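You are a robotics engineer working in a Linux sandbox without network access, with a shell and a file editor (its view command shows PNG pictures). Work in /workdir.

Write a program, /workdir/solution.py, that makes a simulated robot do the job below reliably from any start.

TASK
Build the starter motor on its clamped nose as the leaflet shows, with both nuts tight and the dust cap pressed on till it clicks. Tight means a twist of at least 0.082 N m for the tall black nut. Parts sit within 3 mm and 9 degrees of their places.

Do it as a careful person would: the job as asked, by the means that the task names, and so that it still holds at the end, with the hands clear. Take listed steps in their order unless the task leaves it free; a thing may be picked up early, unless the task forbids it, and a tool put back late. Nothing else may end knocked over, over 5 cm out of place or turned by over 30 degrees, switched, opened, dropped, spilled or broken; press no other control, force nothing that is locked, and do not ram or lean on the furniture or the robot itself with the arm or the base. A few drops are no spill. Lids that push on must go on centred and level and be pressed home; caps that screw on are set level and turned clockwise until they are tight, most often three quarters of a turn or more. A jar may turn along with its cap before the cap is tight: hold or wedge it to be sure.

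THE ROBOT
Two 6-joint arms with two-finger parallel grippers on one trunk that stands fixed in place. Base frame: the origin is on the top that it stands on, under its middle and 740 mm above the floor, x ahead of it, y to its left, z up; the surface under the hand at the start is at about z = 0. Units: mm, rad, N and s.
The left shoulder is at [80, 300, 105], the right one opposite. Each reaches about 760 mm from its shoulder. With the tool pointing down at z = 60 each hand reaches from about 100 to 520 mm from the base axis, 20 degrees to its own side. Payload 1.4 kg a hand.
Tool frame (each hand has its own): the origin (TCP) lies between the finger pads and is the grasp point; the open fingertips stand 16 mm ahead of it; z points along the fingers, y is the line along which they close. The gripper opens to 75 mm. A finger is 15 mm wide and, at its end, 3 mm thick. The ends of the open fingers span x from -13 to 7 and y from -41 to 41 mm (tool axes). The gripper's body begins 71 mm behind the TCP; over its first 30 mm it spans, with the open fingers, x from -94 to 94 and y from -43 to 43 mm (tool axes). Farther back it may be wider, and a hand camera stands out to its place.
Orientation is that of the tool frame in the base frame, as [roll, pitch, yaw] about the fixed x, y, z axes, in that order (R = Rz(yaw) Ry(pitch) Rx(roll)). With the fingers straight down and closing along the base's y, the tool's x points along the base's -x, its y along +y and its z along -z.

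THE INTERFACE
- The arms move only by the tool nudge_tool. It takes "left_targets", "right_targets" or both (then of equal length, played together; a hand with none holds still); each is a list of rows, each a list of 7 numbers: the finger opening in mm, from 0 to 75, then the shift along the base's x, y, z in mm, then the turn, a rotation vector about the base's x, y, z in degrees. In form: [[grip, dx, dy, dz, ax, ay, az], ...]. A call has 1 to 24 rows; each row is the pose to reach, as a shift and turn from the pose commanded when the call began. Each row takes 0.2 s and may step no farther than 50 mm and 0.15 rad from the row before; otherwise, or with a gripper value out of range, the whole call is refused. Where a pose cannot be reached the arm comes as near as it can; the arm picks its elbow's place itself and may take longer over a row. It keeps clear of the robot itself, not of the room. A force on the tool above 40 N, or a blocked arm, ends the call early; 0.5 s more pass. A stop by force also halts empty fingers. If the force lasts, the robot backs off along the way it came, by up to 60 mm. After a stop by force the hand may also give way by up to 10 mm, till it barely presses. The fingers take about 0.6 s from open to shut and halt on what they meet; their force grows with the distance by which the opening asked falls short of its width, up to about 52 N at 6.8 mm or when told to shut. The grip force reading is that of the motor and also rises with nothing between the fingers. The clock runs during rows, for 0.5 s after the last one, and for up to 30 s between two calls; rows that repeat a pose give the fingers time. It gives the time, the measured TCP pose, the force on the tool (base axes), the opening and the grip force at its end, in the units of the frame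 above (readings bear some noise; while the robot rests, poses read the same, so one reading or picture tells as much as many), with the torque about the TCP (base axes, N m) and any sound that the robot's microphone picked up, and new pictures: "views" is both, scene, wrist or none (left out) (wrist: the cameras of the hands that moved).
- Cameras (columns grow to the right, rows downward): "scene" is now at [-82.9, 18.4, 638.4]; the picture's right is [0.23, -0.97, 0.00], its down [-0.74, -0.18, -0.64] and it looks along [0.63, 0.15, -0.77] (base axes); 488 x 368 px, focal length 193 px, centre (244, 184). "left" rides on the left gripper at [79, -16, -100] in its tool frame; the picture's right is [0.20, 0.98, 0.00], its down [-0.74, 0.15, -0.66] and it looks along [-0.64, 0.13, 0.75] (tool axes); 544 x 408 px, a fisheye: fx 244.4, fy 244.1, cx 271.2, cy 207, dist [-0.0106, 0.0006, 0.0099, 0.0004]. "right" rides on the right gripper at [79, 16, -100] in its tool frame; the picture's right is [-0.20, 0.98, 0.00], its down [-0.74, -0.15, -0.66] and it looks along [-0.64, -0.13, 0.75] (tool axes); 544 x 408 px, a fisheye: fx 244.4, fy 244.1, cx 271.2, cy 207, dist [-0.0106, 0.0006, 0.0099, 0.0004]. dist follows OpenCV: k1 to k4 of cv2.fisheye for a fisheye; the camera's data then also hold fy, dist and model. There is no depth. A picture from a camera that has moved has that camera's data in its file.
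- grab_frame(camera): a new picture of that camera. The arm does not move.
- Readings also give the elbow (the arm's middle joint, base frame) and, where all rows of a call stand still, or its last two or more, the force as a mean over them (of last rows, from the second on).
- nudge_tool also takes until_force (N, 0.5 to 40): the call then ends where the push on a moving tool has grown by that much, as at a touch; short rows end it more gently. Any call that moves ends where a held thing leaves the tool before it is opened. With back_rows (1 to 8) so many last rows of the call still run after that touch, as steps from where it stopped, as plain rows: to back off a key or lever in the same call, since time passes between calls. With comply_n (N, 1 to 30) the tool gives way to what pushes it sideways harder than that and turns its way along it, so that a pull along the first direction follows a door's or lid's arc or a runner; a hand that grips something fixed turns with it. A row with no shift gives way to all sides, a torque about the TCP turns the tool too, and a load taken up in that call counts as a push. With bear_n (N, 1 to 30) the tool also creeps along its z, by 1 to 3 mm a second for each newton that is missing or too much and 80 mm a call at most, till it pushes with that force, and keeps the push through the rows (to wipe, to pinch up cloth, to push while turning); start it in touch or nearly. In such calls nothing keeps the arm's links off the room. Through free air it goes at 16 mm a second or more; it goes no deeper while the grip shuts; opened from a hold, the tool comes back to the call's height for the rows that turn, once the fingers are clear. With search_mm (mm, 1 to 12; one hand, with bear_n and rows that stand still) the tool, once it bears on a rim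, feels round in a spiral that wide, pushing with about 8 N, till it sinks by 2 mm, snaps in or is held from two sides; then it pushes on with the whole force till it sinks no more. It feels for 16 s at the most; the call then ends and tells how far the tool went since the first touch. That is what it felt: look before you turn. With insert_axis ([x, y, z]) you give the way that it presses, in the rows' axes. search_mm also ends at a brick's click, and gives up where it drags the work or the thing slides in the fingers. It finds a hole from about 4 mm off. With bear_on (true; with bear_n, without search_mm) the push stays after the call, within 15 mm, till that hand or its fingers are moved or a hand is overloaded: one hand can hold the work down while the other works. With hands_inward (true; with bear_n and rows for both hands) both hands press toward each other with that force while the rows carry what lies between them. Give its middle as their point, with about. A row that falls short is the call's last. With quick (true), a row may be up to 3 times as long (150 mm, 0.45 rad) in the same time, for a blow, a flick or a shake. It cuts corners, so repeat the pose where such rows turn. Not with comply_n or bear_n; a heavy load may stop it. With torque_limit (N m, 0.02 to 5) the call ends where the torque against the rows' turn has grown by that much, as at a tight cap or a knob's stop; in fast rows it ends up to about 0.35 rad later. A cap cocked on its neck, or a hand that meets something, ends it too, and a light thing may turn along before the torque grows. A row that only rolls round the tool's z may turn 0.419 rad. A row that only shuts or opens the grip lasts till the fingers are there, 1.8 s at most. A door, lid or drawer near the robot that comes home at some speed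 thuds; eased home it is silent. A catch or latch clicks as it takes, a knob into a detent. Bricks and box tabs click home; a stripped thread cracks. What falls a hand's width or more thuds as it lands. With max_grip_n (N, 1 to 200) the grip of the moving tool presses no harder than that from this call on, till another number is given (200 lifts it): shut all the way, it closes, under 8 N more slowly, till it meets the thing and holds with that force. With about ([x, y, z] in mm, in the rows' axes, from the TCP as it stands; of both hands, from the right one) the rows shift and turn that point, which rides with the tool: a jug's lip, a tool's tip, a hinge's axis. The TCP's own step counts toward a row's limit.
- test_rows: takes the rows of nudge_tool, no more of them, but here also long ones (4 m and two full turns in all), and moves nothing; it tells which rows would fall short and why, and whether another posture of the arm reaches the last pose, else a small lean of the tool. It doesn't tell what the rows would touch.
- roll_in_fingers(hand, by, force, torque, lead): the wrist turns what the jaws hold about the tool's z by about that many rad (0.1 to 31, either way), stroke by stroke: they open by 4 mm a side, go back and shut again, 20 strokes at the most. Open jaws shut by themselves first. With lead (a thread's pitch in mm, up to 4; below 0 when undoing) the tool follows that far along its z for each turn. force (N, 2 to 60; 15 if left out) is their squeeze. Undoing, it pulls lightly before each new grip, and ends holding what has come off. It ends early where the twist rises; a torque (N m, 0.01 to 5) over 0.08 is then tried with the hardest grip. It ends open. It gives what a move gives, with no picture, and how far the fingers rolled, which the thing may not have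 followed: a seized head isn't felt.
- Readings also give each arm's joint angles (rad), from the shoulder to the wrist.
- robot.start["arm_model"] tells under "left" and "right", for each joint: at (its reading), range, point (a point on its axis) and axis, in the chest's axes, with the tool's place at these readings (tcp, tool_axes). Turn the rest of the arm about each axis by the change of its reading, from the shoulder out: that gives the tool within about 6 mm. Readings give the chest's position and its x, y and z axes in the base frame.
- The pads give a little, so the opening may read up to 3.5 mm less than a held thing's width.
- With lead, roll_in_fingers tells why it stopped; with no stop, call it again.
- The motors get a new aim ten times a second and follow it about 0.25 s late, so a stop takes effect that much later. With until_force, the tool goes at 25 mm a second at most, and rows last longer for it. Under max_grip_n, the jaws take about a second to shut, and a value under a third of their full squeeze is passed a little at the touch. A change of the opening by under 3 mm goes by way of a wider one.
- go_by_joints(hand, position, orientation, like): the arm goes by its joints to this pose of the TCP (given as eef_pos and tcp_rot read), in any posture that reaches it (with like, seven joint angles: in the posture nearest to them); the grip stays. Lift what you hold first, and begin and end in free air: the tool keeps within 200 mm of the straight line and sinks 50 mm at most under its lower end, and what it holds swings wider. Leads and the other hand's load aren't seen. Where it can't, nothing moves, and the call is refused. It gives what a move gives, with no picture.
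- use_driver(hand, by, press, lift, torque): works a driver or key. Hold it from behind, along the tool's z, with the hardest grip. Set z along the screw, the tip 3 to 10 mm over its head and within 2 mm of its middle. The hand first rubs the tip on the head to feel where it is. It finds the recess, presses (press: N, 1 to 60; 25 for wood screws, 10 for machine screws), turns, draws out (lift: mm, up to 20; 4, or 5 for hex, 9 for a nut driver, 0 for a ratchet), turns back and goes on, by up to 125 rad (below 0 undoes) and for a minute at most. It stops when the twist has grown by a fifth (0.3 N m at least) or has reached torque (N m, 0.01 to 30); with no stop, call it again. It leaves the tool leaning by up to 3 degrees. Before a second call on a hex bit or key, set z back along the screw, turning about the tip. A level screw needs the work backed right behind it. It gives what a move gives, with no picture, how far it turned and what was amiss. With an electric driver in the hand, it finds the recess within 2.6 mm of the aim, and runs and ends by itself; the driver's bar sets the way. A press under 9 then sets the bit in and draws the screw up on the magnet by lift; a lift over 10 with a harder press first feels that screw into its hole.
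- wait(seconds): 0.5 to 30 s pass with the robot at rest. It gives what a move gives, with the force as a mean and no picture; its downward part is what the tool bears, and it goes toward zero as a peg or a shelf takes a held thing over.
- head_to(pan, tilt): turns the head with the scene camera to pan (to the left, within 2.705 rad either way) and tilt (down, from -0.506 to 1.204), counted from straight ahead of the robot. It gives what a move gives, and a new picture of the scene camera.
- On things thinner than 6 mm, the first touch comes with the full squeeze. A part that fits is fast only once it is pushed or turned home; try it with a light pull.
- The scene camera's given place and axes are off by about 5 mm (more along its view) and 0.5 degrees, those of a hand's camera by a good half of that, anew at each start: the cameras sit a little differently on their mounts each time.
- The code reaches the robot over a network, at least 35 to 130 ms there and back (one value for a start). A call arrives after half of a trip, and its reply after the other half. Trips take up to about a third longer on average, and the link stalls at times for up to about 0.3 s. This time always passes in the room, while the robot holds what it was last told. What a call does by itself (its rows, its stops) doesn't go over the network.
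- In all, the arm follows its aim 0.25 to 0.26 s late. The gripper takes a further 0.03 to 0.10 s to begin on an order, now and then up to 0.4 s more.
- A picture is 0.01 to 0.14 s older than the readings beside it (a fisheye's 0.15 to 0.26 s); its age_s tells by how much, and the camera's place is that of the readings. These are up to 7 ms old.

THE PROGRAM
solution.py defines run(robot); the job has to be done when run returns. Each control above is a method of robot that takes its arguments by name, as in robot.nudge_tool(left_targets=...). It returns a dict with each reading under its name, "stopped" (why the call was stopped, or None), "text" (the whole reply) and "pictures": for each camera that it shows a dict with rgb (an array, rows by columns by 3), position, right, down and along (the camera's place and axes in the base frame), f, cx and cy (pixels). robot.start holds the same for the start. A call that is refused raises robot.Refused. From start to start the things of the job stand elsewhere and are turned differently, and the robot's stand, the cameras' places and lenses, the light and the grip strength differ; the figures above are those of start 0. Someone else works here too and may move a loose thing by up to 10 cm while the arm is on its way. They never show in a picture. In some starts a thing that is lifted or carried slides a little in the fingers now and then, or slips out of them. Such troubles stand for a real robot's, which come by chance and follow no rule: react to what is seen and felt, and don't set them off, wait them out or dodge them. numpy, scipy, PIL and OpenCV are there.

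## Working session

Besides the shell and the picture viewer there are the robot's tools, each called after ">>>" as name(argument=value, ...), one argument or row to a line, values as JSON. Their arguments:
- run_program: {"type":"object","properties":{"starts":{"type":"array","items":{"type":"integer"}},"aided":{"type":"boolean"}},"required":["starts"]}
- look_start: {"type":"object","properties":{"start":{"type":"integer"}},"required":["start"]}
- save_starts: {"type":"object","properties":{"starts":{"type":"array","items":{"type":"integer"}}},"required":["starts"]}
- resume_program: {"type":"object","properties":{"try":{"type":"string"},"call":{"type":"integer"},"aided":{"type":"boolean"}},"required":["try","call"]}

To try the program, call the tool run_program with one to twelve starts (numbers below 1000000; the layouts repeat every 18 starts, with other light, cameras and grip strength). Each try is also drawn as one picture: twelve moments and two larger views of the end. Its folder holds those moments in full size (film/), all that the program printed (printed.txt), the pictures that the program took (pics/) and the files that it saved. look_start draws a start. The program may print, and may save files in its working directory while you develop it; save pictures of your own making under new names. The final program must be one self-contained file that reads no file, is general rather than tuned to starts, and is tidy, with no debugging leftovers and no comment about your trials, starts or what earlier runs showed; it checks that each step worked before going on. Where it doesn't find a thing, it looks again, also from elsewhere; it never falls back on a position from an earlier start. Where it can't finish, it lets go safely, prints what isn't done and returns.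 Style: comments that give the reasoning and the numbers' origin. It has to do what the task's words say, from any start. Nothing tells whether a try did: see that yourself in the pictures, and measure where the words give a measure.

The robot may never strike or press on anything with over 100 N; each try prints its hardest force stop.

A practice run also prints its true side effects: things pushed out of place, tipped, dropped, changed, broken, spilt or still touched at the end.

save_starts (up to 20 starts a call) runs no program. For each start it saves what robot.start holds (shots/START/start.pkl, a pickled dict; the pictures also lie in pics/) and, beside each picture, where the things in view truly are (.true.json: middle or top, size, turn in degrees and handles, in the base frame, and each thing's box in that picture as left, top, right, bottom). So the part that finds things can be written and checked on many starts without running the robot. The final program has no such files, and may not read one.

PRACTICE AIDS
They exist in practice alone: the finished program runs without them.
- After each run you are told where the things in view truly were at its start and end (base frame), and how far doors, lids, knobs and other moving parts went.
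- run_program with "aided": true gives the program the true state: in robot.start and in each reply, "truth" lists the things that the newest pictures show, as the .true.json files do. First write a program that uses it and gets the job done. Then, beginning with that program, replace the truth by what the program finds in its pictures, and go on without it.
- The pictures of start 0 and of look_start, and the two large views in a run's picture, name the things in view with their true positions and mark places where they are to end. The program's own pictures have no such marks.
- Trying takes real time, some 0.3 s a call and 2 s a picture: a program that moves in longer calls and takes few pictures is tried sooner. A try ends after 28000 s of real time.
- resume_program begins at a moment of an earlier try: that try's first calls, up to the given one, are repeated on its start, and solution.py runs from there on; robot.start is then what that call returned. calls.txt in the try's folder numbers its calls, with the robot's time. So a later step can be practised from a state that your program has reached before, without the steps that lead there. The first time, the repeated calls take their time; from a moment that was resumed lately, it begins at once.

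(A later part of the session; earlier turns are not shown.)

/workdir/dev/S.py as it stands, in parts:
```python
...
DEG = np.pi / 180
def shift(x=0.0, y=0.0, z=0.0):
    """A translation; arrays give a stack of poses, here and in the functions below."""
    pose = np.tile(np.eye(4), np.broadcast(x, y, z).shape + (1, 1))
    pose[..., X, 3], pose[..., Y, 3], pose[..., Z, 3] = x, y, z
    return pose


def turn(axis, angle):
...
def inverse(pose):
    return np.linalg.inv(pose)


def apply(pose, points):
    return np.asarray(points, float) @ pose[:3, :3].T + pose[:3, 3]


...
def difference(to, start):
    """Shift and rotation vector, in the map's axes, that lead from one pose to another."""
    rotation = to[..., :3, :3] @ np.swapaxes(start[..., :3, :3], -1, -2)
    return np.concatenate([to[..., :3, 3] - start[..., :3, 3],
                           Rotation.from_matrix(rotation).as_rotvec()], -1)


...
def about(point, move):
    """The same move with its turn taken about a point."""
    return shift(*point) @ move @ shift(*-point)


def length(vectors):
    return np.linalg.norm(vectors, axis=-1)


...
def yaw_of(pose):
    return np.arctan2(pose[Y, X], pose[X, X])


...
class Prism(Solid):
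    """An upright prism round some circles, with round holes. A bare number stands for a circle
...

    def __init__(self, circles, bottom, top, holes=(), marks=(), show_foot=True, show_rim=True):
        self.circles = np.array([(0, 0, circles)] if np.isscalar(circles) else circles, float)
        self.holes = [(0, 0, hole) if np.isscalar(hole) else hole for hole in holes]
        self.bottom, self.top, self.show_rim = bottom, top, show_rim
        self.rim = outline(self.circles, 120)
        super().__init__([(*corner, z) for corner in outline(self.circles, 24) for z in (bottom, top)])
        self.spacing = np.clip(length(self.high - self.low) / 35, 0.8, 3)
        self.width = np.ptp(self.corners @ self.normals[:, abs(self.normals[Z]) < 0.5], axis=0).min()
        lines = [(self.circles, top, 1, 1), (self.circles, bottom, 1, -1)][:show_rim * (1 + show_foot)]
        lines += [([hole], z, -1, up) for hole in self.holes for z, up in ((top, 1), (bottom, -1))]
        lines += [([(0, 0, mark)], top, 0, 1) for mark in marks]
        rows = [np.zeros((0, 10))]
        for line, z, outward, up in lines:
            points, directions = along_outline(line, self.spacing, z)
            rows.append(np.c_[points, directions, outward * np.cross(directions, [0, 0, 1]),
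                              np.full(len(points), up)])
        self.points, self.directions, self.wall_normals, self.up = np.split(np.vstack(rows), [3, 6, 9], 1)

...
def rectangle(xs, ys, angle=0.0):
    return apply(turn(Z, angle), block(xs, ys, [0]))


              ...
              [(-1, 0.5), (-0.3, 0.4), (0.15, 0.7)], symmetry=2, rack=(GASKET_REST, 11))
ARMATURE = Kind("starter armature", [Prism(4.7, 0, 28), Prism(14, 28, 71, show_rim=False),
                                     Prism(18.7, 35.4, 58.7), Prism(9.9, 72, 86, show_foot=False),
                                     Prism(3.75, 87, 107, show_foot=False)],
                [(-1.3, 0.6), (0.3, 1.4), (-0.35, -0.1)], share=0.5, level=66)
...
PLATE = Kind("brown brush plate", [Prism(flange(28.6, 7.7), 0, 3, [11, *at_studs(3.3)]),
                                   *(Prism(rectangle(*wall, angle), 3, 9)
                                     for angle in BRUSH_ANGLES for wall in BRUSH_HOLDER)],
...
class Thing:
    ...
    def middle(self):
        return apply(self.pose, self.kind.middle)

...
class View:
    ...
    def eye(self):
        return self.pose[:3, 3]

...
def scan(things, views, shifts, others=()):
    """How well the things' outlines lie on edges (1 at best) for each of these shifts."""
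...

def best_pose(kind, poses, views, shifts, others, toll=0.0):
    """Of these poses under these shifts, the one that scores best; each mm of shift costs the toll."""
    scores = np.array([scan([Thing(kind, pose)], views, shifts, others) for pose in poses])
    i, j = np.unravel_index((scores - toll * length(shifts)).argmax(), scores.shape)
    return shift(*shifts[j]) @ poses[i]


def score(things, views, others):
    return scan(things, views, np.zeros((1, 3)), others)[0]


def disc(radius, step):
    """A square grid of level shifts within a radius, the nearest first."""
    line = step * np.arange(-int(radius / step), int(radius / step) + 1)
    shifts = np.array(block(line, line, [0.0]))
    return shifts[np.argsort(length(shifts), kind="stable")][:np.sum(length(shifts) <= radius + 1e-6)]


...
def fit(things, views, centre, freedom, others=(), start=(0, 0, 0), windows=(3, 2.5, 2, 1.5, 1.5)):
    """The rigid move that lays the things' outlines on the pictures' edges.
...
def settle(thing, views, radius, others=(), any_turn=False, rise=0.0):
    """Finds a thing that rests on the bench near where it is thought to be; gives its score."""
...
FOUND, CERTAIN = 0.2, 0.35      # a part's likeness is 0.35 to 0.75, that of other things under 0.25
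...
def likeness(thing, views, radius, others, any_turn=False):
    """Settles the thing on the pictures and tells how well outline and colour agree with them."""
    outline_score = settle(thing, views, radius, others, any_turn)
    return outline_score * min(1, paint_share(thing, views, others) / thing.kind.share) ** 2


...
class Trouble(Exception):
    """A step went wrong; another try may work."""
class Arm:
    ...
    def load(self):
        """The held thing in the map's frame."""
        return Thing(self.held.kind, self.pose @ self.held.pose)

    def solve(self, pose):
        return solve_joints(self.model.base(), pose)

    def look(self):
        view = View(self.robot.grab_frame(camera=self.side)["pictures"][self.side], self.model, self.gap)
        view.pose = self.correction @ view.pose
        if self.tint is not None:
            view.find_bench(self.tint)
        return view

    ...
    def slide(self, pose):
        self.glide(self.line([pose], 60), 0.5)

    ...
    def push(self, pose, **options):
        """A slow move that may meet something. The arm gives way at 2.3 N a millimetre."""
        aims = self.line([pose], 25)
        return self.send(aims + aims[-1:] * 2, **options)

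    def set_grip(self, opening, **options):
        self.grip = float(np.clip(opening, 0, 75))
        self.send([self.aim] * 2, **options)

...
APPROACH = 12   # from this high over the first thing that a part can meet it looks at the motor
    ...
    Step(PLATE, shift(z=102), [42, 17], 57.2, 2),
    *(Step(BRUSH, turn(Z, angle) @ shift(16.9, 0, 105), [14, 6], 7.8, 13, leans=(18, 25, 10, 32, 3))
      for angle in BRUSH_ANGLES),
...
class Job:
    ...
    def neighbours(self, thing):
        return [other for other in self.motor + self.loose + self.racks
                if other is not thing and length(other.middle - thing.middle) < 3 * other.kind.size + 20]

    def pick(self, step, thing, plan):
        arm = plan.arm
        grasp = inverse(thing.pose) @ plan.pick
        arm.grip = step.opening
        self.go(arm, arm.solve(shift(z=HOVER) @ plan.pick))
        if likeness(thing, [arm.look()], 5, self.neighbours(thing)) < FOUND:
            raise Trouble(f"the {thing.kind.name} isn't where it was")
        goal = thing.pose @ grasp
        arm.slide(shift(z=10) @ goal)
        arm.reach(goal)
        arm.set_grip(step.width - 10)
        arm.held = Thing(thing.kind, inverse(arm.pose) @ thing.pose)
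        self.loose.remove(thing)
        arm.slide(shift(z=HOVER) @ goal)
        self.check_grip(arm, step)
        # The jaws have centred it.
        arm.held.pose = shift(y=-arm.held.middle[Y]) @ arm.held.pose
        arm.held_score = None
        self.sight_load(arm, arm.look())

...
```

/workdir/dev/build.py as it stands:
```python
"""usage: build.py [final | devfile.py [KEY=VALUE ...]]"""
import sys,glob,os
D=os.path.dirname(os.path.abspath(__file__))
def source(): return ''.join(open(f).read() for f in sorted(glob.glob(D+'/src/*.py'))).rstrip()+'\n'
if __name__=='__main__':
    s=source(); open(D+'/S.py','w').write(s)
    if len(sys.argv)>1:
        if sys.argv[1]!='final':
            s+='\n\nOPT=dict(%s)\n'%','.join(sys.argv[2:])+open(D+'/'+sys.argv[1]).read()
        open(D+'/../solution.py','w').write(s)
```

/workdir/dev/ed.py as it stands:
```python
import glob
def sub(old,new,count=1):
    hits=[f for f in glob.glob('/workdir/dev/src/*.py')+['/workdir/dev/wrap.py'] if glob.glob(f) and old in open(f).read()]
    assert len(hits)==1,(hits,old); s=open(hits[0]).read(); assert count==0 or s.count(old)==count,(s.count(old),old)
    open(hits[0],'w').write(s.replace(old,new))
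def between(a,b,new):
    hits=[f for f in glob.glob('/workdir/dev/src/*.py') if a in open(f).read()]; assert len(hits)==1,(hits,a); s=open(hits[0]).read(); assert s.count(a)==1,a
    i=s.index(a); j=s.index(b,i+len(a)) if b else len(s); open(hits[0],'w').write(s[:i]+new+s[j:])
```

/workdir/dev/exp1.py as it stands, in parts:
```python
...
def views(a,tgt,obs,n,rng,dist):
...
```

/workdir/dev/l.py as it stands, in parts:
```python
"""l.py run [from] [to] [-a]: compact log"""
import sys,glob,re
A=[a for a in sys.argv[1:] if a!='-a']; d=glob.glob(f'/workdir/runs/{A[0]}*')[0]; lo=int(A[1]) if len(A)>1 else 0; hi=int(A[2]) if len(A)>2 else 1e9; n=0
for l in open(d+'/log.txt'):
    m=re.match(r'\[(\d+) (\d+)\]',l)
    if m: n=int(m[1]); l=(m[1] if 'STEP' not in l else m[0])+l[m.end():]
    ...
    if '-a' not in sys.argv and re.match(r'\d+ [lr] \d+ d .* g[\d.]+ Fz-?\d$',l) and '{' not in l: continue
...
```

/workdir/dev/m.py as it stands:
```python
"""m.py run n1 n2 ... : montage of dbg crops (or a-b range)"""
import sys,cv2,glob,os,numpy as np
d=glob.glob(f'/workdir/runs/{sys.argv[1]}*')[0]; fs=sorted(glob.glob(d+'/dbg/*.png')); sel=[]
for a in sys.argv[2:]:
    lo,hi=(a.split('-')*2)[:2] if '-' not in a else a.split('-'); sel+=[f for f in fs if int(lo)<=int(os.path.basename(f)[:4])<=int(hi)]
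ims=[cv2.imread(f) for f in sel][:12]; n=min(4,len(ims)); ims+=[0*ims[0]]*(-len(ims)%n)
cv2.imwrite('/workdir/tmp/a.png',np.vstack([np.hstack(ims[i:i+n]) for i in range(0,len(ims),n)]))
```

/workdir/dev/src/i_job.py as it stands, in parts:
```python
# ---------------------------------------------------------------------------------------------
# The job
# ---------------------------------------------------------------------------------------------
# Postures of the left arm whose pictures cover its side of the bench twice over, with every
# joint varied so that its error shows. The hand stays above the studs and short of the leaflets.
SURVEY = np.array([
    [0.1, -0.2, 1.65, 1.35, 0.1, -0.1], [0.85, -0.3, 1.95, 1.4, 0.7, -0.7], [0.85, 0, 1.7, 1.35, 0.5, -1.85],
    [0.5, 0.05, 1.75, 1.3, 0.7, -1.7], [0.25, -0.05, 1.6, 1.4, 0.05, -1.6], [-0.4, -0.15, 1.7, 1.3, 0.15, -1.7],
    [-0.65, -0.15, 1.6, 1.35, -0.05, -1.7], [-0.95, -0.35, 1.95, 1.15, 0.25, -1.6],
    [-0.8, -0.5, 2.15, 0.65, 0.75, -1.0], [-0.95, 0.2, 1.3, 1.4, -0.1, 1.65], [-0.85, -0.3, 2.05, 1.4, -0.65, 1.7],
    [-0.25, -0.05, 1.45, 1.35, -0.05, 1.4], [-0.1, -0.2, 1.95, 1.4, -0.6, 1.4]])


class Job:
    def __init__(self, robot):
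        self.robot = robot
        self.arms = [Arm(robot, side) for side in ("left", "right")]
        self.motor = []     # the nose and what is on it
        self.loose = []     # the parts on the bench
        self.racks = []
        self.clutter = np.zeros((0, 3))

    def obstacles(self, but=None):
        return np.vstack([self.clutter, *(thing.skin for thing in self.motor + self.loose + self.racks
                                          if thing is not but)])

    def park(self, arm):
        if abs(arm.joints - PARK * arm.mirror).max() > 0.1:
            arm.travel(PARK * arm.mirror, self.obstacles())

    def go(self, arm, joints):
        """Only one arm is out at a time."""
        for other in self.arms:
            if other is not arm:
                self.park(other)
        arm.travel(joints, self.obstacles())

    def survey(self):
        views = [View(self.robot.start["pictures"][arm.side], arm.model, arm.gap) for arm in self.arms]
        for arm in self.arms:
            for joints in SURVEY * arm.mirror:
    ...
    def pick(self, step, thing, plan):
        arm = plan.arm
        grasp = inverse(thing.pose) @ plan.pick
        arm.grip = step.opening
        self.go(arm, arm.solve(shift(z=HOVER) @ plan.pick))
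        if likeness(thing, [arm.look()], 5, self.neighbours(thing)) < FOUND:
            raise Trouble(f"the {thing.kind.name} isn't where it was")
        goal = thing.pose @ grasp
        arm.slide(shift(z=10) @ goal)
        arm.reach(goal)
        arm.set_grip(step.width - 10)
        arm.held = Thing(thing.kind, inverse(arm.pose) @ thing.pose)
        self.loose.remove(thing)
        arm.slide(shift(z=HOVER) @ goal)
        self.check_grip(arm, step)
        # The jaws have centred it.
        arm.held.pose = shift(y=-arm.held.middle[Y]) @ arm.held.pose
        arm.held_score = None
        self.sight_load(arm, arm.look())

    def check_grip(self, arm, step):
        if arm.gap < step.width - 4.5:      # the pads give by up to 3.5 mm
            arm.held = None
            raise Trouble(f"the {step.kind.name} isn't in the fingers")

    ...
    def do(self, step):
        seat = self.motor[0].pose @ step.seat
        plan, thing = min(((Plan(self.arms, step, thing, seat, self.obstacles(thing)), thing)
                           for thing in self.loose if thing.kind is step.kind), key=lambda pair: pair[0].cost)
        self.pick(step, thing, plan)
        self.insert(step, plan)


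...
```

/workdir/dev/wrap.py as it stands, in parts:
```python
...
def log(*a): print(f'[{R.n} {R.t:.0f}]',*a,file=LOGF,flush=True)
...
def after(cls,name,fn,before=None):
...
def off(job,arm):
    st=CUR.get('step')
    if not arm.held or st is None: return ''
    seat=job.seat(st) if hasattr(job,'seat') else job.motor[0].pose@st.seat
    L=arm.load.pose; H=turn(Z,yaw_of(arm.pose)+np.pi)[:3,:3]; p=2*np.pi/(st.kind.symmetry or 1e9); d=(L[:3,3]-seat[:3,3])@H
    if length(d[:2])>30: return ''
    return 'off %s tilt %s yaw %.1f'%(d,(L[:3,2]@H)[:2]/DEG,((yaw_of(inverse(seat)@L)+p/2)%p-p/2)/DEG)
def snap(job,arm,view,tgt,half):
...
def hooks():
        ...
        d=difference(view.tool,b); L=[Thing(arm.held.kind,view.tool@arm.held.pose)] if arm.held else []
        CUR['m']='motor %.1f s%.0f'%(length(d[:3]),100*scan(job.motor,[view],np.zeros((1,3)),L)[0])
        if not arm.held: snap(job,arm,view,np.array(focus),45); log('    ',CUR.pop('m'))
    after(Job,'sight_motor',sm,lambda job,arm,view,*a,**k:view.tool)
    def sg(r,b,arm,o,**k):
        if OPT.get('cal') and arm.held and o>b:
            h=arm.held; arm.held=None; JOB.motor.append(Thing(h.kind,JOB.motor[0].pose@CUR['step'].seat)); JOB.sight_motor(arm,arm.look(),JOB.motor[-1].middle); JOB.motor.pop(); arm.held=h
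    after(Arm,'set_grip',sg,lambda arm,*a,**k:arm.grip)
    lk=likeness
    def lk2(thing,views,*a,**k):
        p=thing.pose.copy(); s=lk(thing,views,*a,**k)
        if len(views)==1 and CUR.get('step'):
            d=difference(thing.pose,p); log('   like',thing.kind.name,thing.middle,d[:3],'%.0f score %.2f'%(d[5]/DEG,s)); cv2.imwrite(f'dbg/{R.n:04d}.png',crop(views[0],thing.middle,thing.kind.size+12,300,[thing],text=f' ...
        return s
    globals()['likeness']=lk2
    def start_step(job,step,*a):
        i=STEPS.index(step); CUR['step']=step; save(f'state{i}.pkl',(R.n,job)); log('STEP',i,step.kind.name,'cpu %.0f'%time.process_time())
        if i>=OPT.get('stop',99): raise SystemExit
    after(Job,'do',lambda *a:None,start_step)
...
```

```bash
cd /workdir/dev; python l.py 012
```

```text
[92 0] STEP 2 starter armature cpu 1
95 like starter armature [459.5 261.0 53.5] [-.6 .7 .0] 0 score .40
101 load [2.2 -.4 -.1] [-.4 -1.3 -.0] s50
103 motor 1.8 s50 load [.2 -.2 -.0] [-.1 -.2 .0] s39 off [-1.2 .3 37.6] tilt [-1.1 .1]
105 motor .5 s50 load s37 off [-.5 2.8 29.3] tilt [.2 -.6]
107 motor .2 s50 load s37 off [.3 1.9 28.0] tilt [.3 -.4]
109 motor 1.4 s49 load s36 off [.3 1.4 27.6] tilt [.4 -.2]
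111 motor .7 s49 load s36 off [.3 1.5 27.6] tilt [.4 -.3]
113 motor .6 s48 load s40 off [-.7 -.1 20.3] tilt [.2 .2]
114 l 6 d [-.0 -.1 -18.2] 0 {'until_force': 9} g19.2 Fz-1
116 motor 1.2 s45 load s40 off [-1.0 -.4 .3] tilt [-.2 .4]
118 motor .5 s41
120 motor .6 s43
[120 182] STEP 3 black magnet can cpu 4
124 like black magnet can [190.6 198.7 25.0] [-.5 2.3 .0] 0 score .70
130 load [1.9 .6 .6] [.1 -.6 .0] s65
132 motor 2.3 s38 load s63 off [-2.4 -1.1 100.1] tilt [-.0 -.2]
134 motor 1.0 s39 load s62 off [-1.0 .8 92.4] tilt [.3 -.1]
136 motor 1.4 s41 load s62 off [-.8 1.1 91.4] tilt [.3 -.1]
138 motor 2.2 s41 load s62 off [.1 1.1 92.0] tilt [-.1 -.0]
140 motor 1.6 s41 load s62 off [.4 1.0 91.5] tilt [-.2 -.1]
142 motor 2.3 s41 load s64 off [-.6 1.1 84.0] tilt [.2 -.1]
144 motor 2.0 s39 load s60 off [-.0 1.1 43.2] tilt [.1 -.0]
146 motor 1.6 s40 load s59 off [-.1 1.2 43.3] tilt [.0 .1]
148 motor 1.4 s38 load s59 off [-.5 -.5 43.3] tilt [-.0 .1]
150 motor 1.1 s41 load s60 off [.2 -.7 36.8] tilt [-.0 .1]
151 r 9 d [-.5 .6 -33.2] 0 {'until_force': 9} g53.3 Fz-1
153 motor 1.8 s44 load s54 off [.3 -.8 .7] tilt [-.2 -.0]
155 motor 1.2 s44
157 motor 1.7 s45
[157 226] STEP 4 brown brush plate cpu 7
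159 like brown brush plate [297.8 156.1 4.5] [.6 .9 .0] 0 score .14
159 Traceback (most recent call last):
 File "solution.py", line 1369, in do
 self.pick(step, thing, plan)
 ~~~~~~~~~^^^^^^^^^^^^^^^^^^^
 File "solution.py", line 1258, in pick
 raise Trouble(f"the {thing.kind.name} isn't where it was")
<run_path>.Trouble: the brown brush plate isn't where it was

159 END cpu 8
```

```bash
cd /workdir/dev; python m.py 012 118-132 150-159
```

```text
(no output)
```

View /workdir/tmp/a.png

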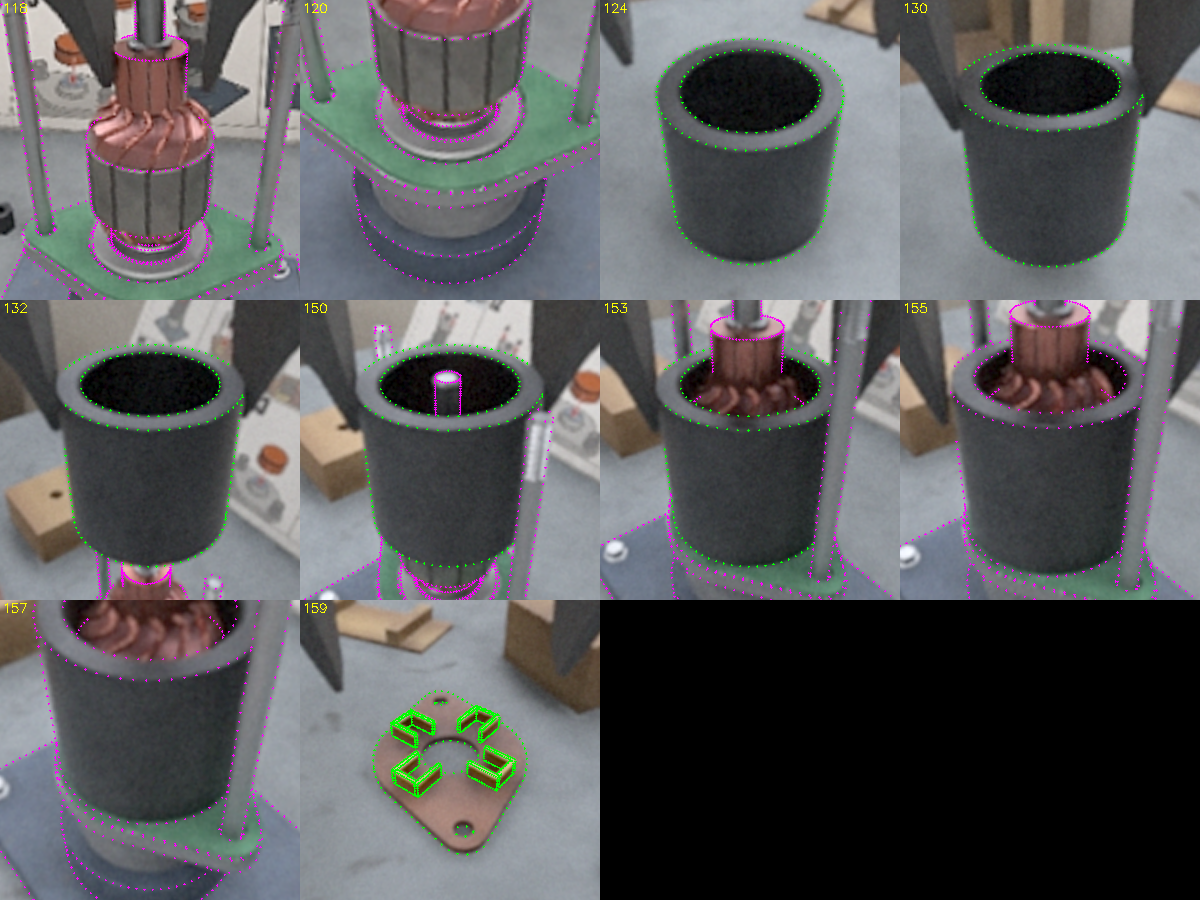

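```bash
cd /workdir/dev; python - <<'E'
from ed import *
sub("show_foot=True, show_rim=True):","show_foot=True, show_rim=True, spacing=None):")
sub("self.spacing = np.clip(","self.spacing = spacing or np.clip(")
sub("Prism(rectangle(*wall, angle), 3, 9)","Prism(rectangle(*wall, angle), 3, 9, spacing=3)")
sub("if likeness(thing, [arm.look()], 5, self.neighbours(thing)) < FOUND:","if settle(thing, [arm.look()], 5, self.neighbours(thing)) < FOUND:")
sub("lk=likeness","lk=settle"); sub("globals()['likeness']","globals()['settle']")
sub("Prism(3.75, 87, 107, show_foot=False)]","Prism(6, 86, 87, show_foot=False), Prism(3.75, 87, 107, show_foot=False)]")
sub("Prism(4.7, 0, 28), Prism(14, 28, 71, show_rim=False)","Prism(4.7, 0, 27), Prism(14, 27, 71, show_rim=False)")
E
python build.py wrap.py "resume=('012_start0',4)" stop=14 cal=1
```

```text
(no output)
```

>>> resume_program(
  try="012_start0",
  call=157,
)

```text
start 0: the program ran to its end; ended at 285 s after 54 calls; force stops 0; side effects: sm brush2 is still touched; picture: runs/013_start0/film.png
truly, at the start (base frame, mm): large black bearing middle [139.0, 47.0, 5.0], turned 107.0 degrees; green starter gasket middle [299.0, 285.0, 12.0], turned -53.0 degrees; starter armature middle [449.0, 260.0, 54.0], turned -116.0 degrees; black magnet can middle [179.0, 196.0, 25.0], turned -141.0 degrees; brown brush plate middle [285.0, 155.0, 5.0], turned -111.0 degrees; carbon brush middle [530.0, -155.0, 8.0], turned -92.0 degrees; carbon brush middle [506.0, -309.0, 8.0], turned -94.0 degrees; alloy end cover middle [383.0, -115.0, 14.0], turned 37.0 degrees; small blue bearing middle [459.0, -254.0, 5.0], turned 140.0 degrees; steel stud washer middle [258.0, -92.0, 15.0], turned -62.0 degrees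; steel stud washer middle [278.0, -131.0, 15.0], turned -62.0 degrees; tall black nut middle [404.0, 111.0, 6.0], turned -113.0 degrees; tall black nut middle [594.0, -311.0, 6.0], turned -128.0 degrees; orange dust cap middle [303.0, -259.0, 7.0], turned -56.0 degrees; armature holder middle [378.0, 185.0, 16.0], turned -90.0 degrees; gasket rest middle [299.0, 285.0, 6.0], turned -53.0 degrees
truly, at the end (base frame, mm): green starter gasket middle [348.0, 30.0, 51.0], turned -89.0 degrees; starter armature middle [348.0, 30.0, 86.0], turned -116.0 degrees; black magnet can middle [349.0, 30.0, 77.0], turned -156.0 degrees; brown brush plate middle [349.0, 30.0, 107.0], turned -90.0 degrees; carbon brush middle [530.0, -155.0, 8.0], turned -92.0 degrees; carbon brush middle [506.0, -309.0, 8.0], turned -94.0 degrees; carbon brush middle [337.0, 44.0, 127.0], turned -45.0 degrees; carbon brush middle [512.0, -218.0, 8.0], turned 7.0 degrees; red thrust washer middle [237.0, -53.0, 15.0], turned -62.0 degrees; alloy end cover middle [383.0, -115.0, 14.0], turned 37.0 degrees; small blue bearing middle [459.0, -254.0, 5.0], turned 140.0 degrees; steel stud washer middle [258.0, -92.0, 15.0], turned -62.0 degrees; steel stud washer middle [278.0, -131.0, 15.0], turned -62.0 degrees; tall black nut middle [404.0, 111.0, 6.0], turned -113.0 degrees; tall black nut middle [594.0, -311.0, 6.0], turned -128.0 degrees; orange dust cap middle [303.0, -259.0, 7.0], turned -56.0 degrees
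 r=f(*a,**k)
  File "solution.py", line 979, in send
    raise Trouble(f"the {self.side} arm fell short")
<run_path>.Trouble: the left arm fell short
```

```bash
cd /workdir/dev; python l.py 013
```

```text
[157 0] STEP 4 brown brush plate cpu 0
159 like brown brush plate [298.1 157.2 4.5] [.9 2.0 .0] -0 score .36
164 load [.4 .7 .2] [.1 -.3 -.1] s37
166 motor 1.7 s40 load s35 off [-2.4 -3.3 52.6] tilt [.3 -.3] yaw -.7
168 motor 1.1 s41 load s35 off [-.5 -1.8 45.1] tilt [.3 -.1]
170 motor 2.2 s41 load s35 off [-.2 .1 46.0] tilt [.5 -.1] yaw .2
172 motor 2.6 s44 load s35 off [.4 .3 39.8] tilt [.4 .2] yaw .4
174 motor 2.4 s40 load s31 off [.2 .8 21.1] tilt [.6 -.0] yaw .2
176 motor 3.0 s39 load s31 off [.4 .8 19.8] tilt [.3 .2] yaw .2
178 motor 2.1 s38 load s30 off [.1 .6 20.2] tilt [.0 -.1] yaw .1
180 motor 2.1 s42 load s31 off [.1 .5 14.0] tilt [-.0 -.1]
181 r 5 d [.2 .2 -10.9] 0 {'until_force': 9} g55.4 Fz2
183 motor 1.5 s38 load s30 off [.9 -.6 -.6] tilt [-.1 .1] yaw .1
185 motor 2.2 s34
187 motor 2.0 s40
[187 256] STEP 5 carbon brush cpu 3
190 like carbon brush [212.7 99.8 7.4] [-.7 -.7 .0] -2 score .63
195 load [1.4 .1 -.0] [.0 .0 .6] s54
197 motor 1.9 s42 load s41 off [-.2 -.6 28.0] tilt [-.2 -.4] yaw .3
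199 motor .8 s42 load s33 off [-1.2 -1.5 18.2] tilt [.2 -.3]
201 motor .6 s43 load [3.1 -.0 -2.4] [.0 -3.2 .1] s33 off [2.2 -.1 15.3] tilt [-3.1 .1] yaw .2
203 motor .9 s43 load s28 off [1.4 .2 17.8] tilt [-.3 .1] yaw -.2
205 motor .9 s42 load s26 off [1.3 .2 17.9] tilt [-.4 .1] yaw -.1
207 motor .8 s44 load [.7 -.4 -5.6] [-.1 .6 -.0] s35 off [-.2 -.3 5.6] tilt [.8 .2] yaw -.2
210 motor .5 s43 load [.3 -.1 5.5] [-.0 -13.1 -.0] s34 off [-1.2 -.5 7.9] tilt [-12.5 .2] yaw -.1
211 Traceback (most recent call last):
 File "solution.py", line 1419, in g
 r=f(*a,**k)
 File "solution.py", line 979, in send
 raise Trouble(f"the {self.side} arm fell short")
<run_path>.Trouble: the left arm fell short

211 END cpu 5
```

```bash
cd /workdir/dev; python m.py 013 176 178 187-210
```

```text
(no output)
```

View /workdir/tmp/a.png

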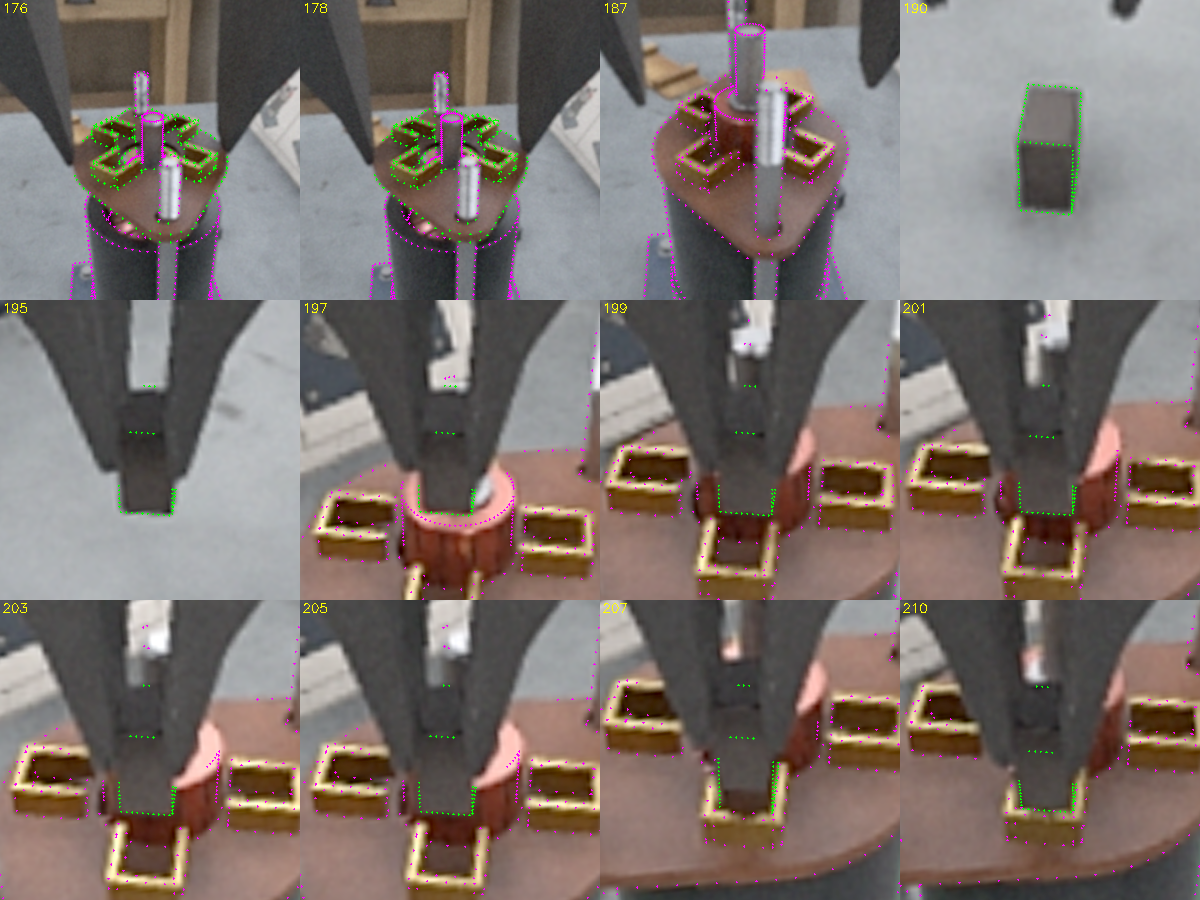

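```bash
cd /workdir/dev; python - <<'E'
from ed import *
between("def best_pose(","def score(",'''def best_pose(kind, poses, views, shifts, others, tolls=0.0):
    """Of these poses under these shifts, the one that scores best after its toll."""
    scores = np.array([scan([Thing(kind, pose)], views, shifts, others) for pose in poses])
    i, j = np.unravel_index((scores - tolls).argmax(), scores.shape)
    return shift(*shifts[j]) @ poses[i]


''')
between("    def check_grip(","    def do(",'')
sub('''        self.check_grip(arm, step)
        # The jaws have centred it.
        arm.held.pose = shift(y=-arm.held.middle[Y]) @ arm.held.pose
        arm.held_score = None
        self.sight_load(arm, arm.look())
''','''        check_grip(arm, step)
        # The jaws have centred it.
        arm.held.pose = shift(y=-arm.held.middle[Y]) @ arm.held.pose
        sight_load(arm, [arm.look()], fresh=True)
''')
sub("        self.insert(step, plan)\n","""        self.go(plan.arm, plan.arm.solve(shift(z=step.entries[0] + APPROACH - step.let_go) @ plan.place))
        fitting = Fitting(plan.arm, step, self.motor)
        fitting.insert()
        fitting.release()
""")
sub("shift(16.9, 0, 105)","shift(16.6, 0, 105)")
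open('src/i_fit.py','w').write('''# ---------------------------------------------------------------------------------------------
# Putting a held part in its place
# ---------------------------------------------------------------------------------------------
PECK = 3.5      # a try goes from so far over a rim to so far under it; a miss presses with 8 N


def check_grip(arm, step):
    if arm.gap < step.width - 4.5:      # the pads give by up to 3.5 mm
        arm.held = None
        raise Trouble(f"the {step.kind.name} isn't in the fingers")


def sight_load(arm, views, fresh=False):
    """Measures how the part sits in the fingers.

    It stands still in the views while the background changes. They tell little of its distance,
    which at first follows from the height at which it was taken. It may then slide between the
    pads or swing about them; that is believed only if its outline clearly fits better so."""
    for view in views:
        view.pose = views[-1].pose
    kind, tool = arm.held.kind, views[-1].tool
    pose, pads, axes = tool @ arm.held.pose, apply(tool, [0, 0, 13]), turn(Z, yaw_of(tool))

    def refined(start, doubt):      # the doubt is ahead, across and up, then about those
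        freedom = np.kron(np.eye(2), axes[:3, :3]) * doubt * (1, 1, 1, 1, 1, bool(kind.symmetry))
        end = fit([Thing(kind, start)], views, pads, freedom) @ start
        return score([Thing(kind, end)], views, ()), end

    if fresh:
        shifts = disc(4, 0.4)
        kept = refined(best_pose(kind, [pose], views, shifts, (), 0.005 * length(shifts)),
                       (1.5, 1.5, 0.5, 0.01, 0.02, 0.05))
    else:
        kept = refined(pose, (0.1, 0.2, 0.1, 0.003, 0.015, 0.005))
    swings = np.linspace(-0.3, 0.3, 1 + 2 * int(kind.size / 2))
    shifts = apply(axes @ turn(X, np.pi / 2), disc(6, 0.5))
    slid = refined(best_pose(kind, about(pads, axes @ turn(Y, swings) @ axes.T) @ pose, views, shifts, (),
                             0.01 * length(shifts) + 0.3 * abs(swings)[:, None]),
                   (0.7, 0.5, 0.7, 0.01, 0.03, 0.02))
    arm.held.pose = inverse(tool) @ (slid if slid[0] > kept[0] + 0.02 + 1 / kind.size else kept)[1]


def sight_motor(arm, motor, focus):
    """Takes a view and corrects its place, and the arm's, by where the motor shows in it."""
    view = arm.look()
    loads = [Thing(arm.held.kind, view.tool @ arm.held.pose)] if arm.held else []
    shifts = disc(4, 0.5)
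    start = shifts[scan(motor, [view], shifts, loads).argmax()]
    move = fit(motor, [view], focus, np.diag([1.5, 1.5, 1, 0.003, 0.003, 0.006]), loads, start)
    view.pose = inverse(move) @ view.pose
    arm.correction = view.tool @ inverse(arm.pose) @ arm.correction
    return view


class Fitting:
    """The held part's way from over the motor into its seat."""

    def __init__(self, arm, step, motor):
        self.arm, self.step, self.motor = arm, step, motor
        self.seat = motor[0].pose @ step.seat

    @property
    def offset(self):
        return inverse(self.seat) @ self.arm.load.pose

    @property
    def height(self):
        return self.offset[Z, 3]

    def over(self, height):
        """The hand's pose that has the part square over its seat."""
        yaw = yaw_of(self.offset)
        if self.step.kind.symmetry:
            period = 2 * np.pi / self.step.kind.symmetry
            yaw = period * round(yaw / period)
        return self.seat @ shift(z=height) @ turn(Z, yaw) @ inverse(self.arm.held.pose)

    def onward(self, height):
        """The same once the motor guides the part: only the fingers are kept on the axis."""
        grip = np.array([0, 0, self.step.hold])
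        return shift(*apply(self.seat, grip + (0, 0, height)) - apply(self.arm.load.pose, grip)) @ self.arm.pose

    def sight(self):
        check_grip(self.arm, self.step)
        return sight_motor(self.arm, self.motor, self.arm.load.pose[:3, 3])

    def line_up(self, rim):
        if abs(self.height - rim - APPROACH) > 4:
            if self.height < rim + 2:
                self.arm.slide(shift(z=PECK) @ self.arm.pose)
            self.arm.slide(self.over(rim + APPROACH))
        upper = self.sight()
        self.arm.slide(self.over(rim + PECK + 1))
        sight_load(self.arm, [upper, self.sight()])
        for _ in range(2):
            if length(self.offset[:2, 3]) > 1 or abs(self.height - rim - PECK) > 2.5:
                self.arm.slide(self.over(rim + PECK))
                self.sight()

    def peck(self, rim):
        self.arm.push(self.over(rim - PECK))
        view = self.sight()
        if self.height > rim - 1.2:
            # It stands on the rim. That tells its distance from the camera better than a picture.
            ray = self.arm.load.middle - view.eye
            error = np.clip(rim - self.height, -1.5, 1.5) * min(1, 10 / self.step.kind.size)
            self.arm.held.pose = inverse(self.arm.pose) @ shift(*ray * error / ray[Z]) @ self.arm.load.pose

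    def sink(self):
        let_go = self.step.let_go
        if self.height > let_go + 8:
            self.arm.push(self.onward(let_go or 3), until_force=9)
        self.arm.push(self.onward(let_go or -3))
        self.sight()

    def insert(self):
        step = self.step
        for _ in range(12):
            rim = max((entry for entry in step.entries if self.height > entry - 1.4), default=None)
            if rim is None:
                self.sink()
            else:
                self.line_up(rim)
                self.peck(rim)
            if self.height < step.let_go + (2 if step.let_go else 1.2):
                return
        raise Trouble(f"the {step.kind.name} won't go in")

    def release(self):
        self.arm.set_grip(self.step.releasing)
        self.arm.held = None
        self.motor.append(Thing(self.step.kind, self.seat))
        self.arm.slide(shift(z=15) @ self.arm.pose)
        sight_motor(self.arm, self.motor, self.seat[:3, 3])


''')
import os; os.rename('src/i_job.py','src/k_job.py')
s=open('wrap.py').read(); i=s.index("    def sl("); j=s.index("    lk=settle")
s=s[:i]+'''    class G: pass
    def gafter(name,fn,before=None):
        setattr(G,name,globals()[name]); after(G,name,fn,before); globals()[name]=getattr(G,name)
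    def sl(r,b,arm,views,*a,**k):
        view=views[-1]; L=Thing(arm.held.kind,view.tool@arm.held.pose); H=turn(Z,yaw_of(arm.pose)+np.pi)[:3,:3]; d=difference(L.pose,view.tool@b)
        if length(d[:3])>.4 or length(d[3:])>.015 or k: log('     load',d[:3]@H,d[3:]@H/DEG,'s%.0f'%(100*score([L],views,())),off(JOB,arm))
        snap(JOB,arm,view,L.middle,L.kind.size+12)
    gafter('sight_load',sl,lambda arm,*a,**k:arm.held.pose.copy())
    def sm(view,b,arm,motor,focus,*a,**k):
        d=difference(view.tool,b); L=[Thing(arm.held.kind,view.tool@arm.held.pose)] if arm.held else []
        log('    ',sys._getframe(3).f_code.co_name,'m%.1f/%.0f'%(length(d[:3]),100*score(motor,[view],L)),off(JOB,arm))
        snap(JOB,arm,view,*((L[0].middle,L[0].kind.size+12) if L else (np.array(focus),40)))
    gafter('sight_motor',sm,lambda arm,*a,**k:arm.pose)
'''+s[j:]
s=s.replace("'off %s tilt %s yaw %.1f'%(d,(L[:3,2]@H)[:2]/DEG,((yaw_of(inverse(seat)@L)+p/2)%p-p/2)/DEG)","str(d)+(' rot%s'%r if abs(r:=np.r_[(L[:3,2]@H)[:2],(yaw_of(inverse(seat)@L)+p/2)%p-p/2]/DEG).max()>1 else '')")
open('wrap.py','w').write(s)
E
python build.py wrap.py "resume=('013_start0',5)" stop=14
```

```text
(no output)
```

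>>> resume_program(
  try="013_start0",
  call=187,
)

```text
start 0: the program ran to its end; ended at 334 s after 89 calls; force stops 0; side effects: sm brush2 is still touched; picture: runs/014_start0/film.png
truly, at the start (base frame, mm): large black bearing middle [139.0, 47.0, 5.0], turned 107.0 degrees; green starter gasket middle [299.0, 285.0, 12.0], turned -53.0 degrees; starter armature middle [449.0, 260.0, 54.0], turned -116.0 degrees; black magnet can middle [179.0, 196.0, 25.0], turned -141.0 degrees; brown brush plate middle [285.0, 155.0, 5.0], turned -111.0 degrees; carbon brush middle [530.0, -155.0, 8.0], turned -92.0 degrees; carbon brush middle [506.0, -309.0, 8.0], turned -94.0 degrees; alloy end cover middle [383.0, -115.0, 14.0], turned 37.0 degrees; small blue bearing middle [459.0, -254.0, 5.0], turned 140.0 degrees; steel stud washer middle [258.0, -92.0, 15.0], turned -62.0 degrees; steel stud washer middle [278.0, -131.0, 15.0], turned -62.0 degrees; tall black nut middle [404.0, 111.0, 6.0], turned -113.0 degrees; tall black nut middle [594.0, -311.0, 6.0], turned -128.0 degrees; orange dust cap middle [303.0, -259.0, 7.0], turned -56.0 degrees; armature holder middle [378.0, 185.0, 16.0], turned -90.0 degrees; gasket rest middle [299.0, 285.0, 6.0], turned -53.0 degrees
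truly, at the end (base frame, mm): green starter gasket middle [348.0, 29.0, 51.0], turned -89.0 degrees; starter armature middle [348.0, 30.0, 86.0], turned -115.0 degrees; black magnet can middle [348.0, 30.0, 77.0], turned -156.0 degrees; brown brush plate middle [347.0, 30.0, 107.0], turned -90.0 degrees; carbon brush middle [530.0, -155.0, 8.0], turned -92.0 degrees; carbon brush middle [506.0, -309.0, 8.0], turned -94.0 degrees; carbon brush middle [328.0, 49.0, 118.0], turned -46.0 degrees; carbon brush middle [512.0, -218.0, 8.0], turned 7.0 degrees; red thrust washer middle [237.0, -53.0, 15.0], turned -62.0 degrees; alloy end cover middle [383.0, -115.0, 14.0], turned 37.0 degrees; small blue bearing middle [459.0, -254.0, 5.0], turned 140.0 degrees; steel stud washer middle [258.0, -92.0, 15.0], turned -62.0 degrees; steel stud washer middle [278.0, -131.0, 15.0], turned -62.0 degrees; tall black nut middle [404.0, 111.0, 6.0], turned -113.0 degrees; tall black nut middle [594.0, -311.0, 6.0], turned -128.0 degrees; orange dust cap middle [303.0, -259.0, 7.0], turned -56.0 degrees
^^
  File "solution.py", line 1316, in insert
    raise Trouble(f"the {step.kind.name} won't go in")
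<run_path>.Trouble: the carbon brush won't go in
```

```bash
cd /workdir/dev; python l.py 014
```

```text
[187 0] STEP 5 carbon brush cpu 1
190 like carbon brush [213.0 100.0 7.4] [-.3 -.6 .0] -2 score .64
195 load [.8 .2 .0] [-.0 .0 .3] s51
197 line_up m2.0/43 [-.4 -1.0 28.5]
199 line_up m1.7/42 [-.5 -1.6 19.5]
201 line_up m.4/43 [-.7 -.2 15.8]
203 peck m.6/45 [-1.1 -.0 11.2]
205 line_up m.1/42 [1.3 .3 18.8]
207 line_up m.4/43 [.5 .2 14.7]
208 l 3 d [-.2 .2 -3.3] 0 g6.7 Fz12
209 line_up m.4/45 [.7 .2 14.6]
210 l 3 d [-.3 .1 -2.6] 0 g6.7 Fz14
211 line_up m.7/42 [1.2 .2 14.4]
212 l 4 d [-.5 .3 -9.7] 0 g6.7 Fz22
213 peck m3.8/41 [3.3 .1 12.9] rot[-1.1 -.0 -.1]
215 line_up m3.8/41 [2.7 .2 14.3] rot[-1.1 .0 .1]
216 l 3 d [.0 -.0 -4.0] 1 g6.7 Fz16
217 line_up m.8/43 [3.5 .3 13.3] rot[-1.0 .1 .0]
218 l 3 d [-1.5 1.3 -2.1] 0 g6.7 Fz18
219 line_up m.9/43 [3.7 .3 13.0] rot[-1.0 .1 -.2]
220 l 3 d [-1.7 .9 -1.6] 1 g6.7 Fz20
221 line_up m.6/43 [3.9 .2 13.0]
222 l 4 d [-1.6 1.0 -8.7] 1 g6.7 Fz24
223 peck m2.4/25 [5.2 .4 6.6] rot[-1.5 .1 -.2]
224 l 3 d [2.0 -1.4 7.7] 1 g6.7 Fz20
226 line_up m1.9/45 [2.9 .3 12.8]
227 l 3 d [-.5 .3 -4.7] 0 g6.7 Fz17
228 line_up m1.3/45 [3.3 .3 12.5]
229 l 3 d [-1.5 1.1 -2.5] 0 g6.7 Fz20
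230 line_up m.5/45 [3.5 .3 12.2] rot[-1.1 .2 -.0]
231 l 3 d [-1.4 1.2 -1.1] 1 g6.7 Fz19
232 line_up m.6/43 [3.6 .2 12.3]
233 l 4 d [-1.4 1.3 -8.4] 1 g6.7 Fz22
234 peck m2.5/25 [5.3 .5 5.7] rot[-1.1 -.3 -.1]
235 l 3 d [2.3 -1.2 6.9] 1 g6.7 Fz19
237 line_up m1.8/44 [2.9 .2 12.7]
238 l 3 d [-.2 .9 -4.6] 0 g6.7 Fz18
239 line_up m.7/46 [2.9 .3 12.5]
240 l 3 d [-1.1 .9 -2.3] 0 g6.7 Fz19
241 line_up m.8/46 [2.8 .3 12.5]
242 l 3 d [-1.3 .7 -1.6] 0 g6.7 Fz20
243 line_up m1.7/44 [3.1 .3 12.1]
244 l 4 d [-1.9 1.3 -8.6] 0 g6.7 Fz28
245 peck m4.0/39 [4.6 .6 10.3] rot[-1.4 .1 -.1]
246 l 4 d [-2.9 2.2 13.6] 0 g6.7 Fz12
247 line_up m4.2/24 [3.0 -.0 16.1] rot[-1.3 -.1 .2]
248 l 3 d [.6 -.5 -6.4] 1 g6.7 Fz21
249 line_up m3.7/47 [4.4 .4 10.9]
250 l 3 d [-2.4 2.7 .0] 0 g6.7 Fz23
251 line_up m.3/48 [4.3 .4 10.5] rot[-1.1 -.1 .3]
252 l 3 d [-1.5 1.3 -.1] 1 g6.7 Fz21
253 line_up m.7/45 [4.0 .4 10.5]
254 l 4 d [-1.6 1.0 -7.3] 0 g6.7 Fz28
255 peck m3.5/43 [4.7 .5 9.4] rot[-1.2 -.0 .1]
256 l 3 d [2.6 -1.5 6.8] 1 g6.7 Fz21
257 l 3 d [-4.8 3.9 6.9] 1 g6.7 Fz14
258 line_up m3.7/24 [3.8 .1 15.4] rot[-1.0 -.3 .1]
259 l 3 d [.1 .0 -6.3] 0 g6.7 Fz18
260 line_up m3.8/39 [-7.1 -.5 5.1] rot[1.1 -.0 .2]
261 l 3 d [3.4 -2.7 2.9] 1 g6.7 Fz10
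262 line_up m1.4/40 [-7.1 -.7 4.4] rot[1.7 -.1 .0]
264 line_up m2.5/43 [-6.0 -.8 2.9] rot[2.2 .3 -.0]
265 l 3 d [1.5 -.9 -3.3] 1 g6.7 Fz13
266 peck m.6/45 [-7.1 -.8 2.4] rot[1.3 .4 -.3]
267 l 3 d [-.1 -.6 -4.7] 1 g6.7 Fz20
268 sink m1.2/45 [-6.7 -.8 2.0] rot[2.2 .5 -.4]
269 l 3 d [-.5 -.1 -.7] 1 g6.7 Fz21
270 sink m1.4/45 [-6.3 -.6 1.7] rot[3.0 .7 -.5]
271 l 3 d [-.8 .5 -.4] 1 g6.7 Fz21
272 sink m.8/45 [-6.1 -.5 1.5] rot[3.7 .9 -.7]
273 l 3 d [-.3 .4 -.1] 1 g6.7 Fz21
274 sink m1.4/44 [-6.0 -.5 1.4] rot[4.3 .9 -.7]
275 l 3 d [-1.1 -.4 -.3] 1 g6.7 Fz22
276 sink m.8/46 [-5.9 -.5 1.2] rot[4.8 .9 -.8]
276 Traceback (most recent call last):
 File "solution.py", line 1414, in do
 fitting.insert()
 ~~~~~~~~~~~~~~^^
 File "solution.py", line 1316, in insert
 raise Trouble(f"the {step.kind.name} won't go in")
<run_path>.Trouble: the carbon brush won't go in

276 END cpu 8
```

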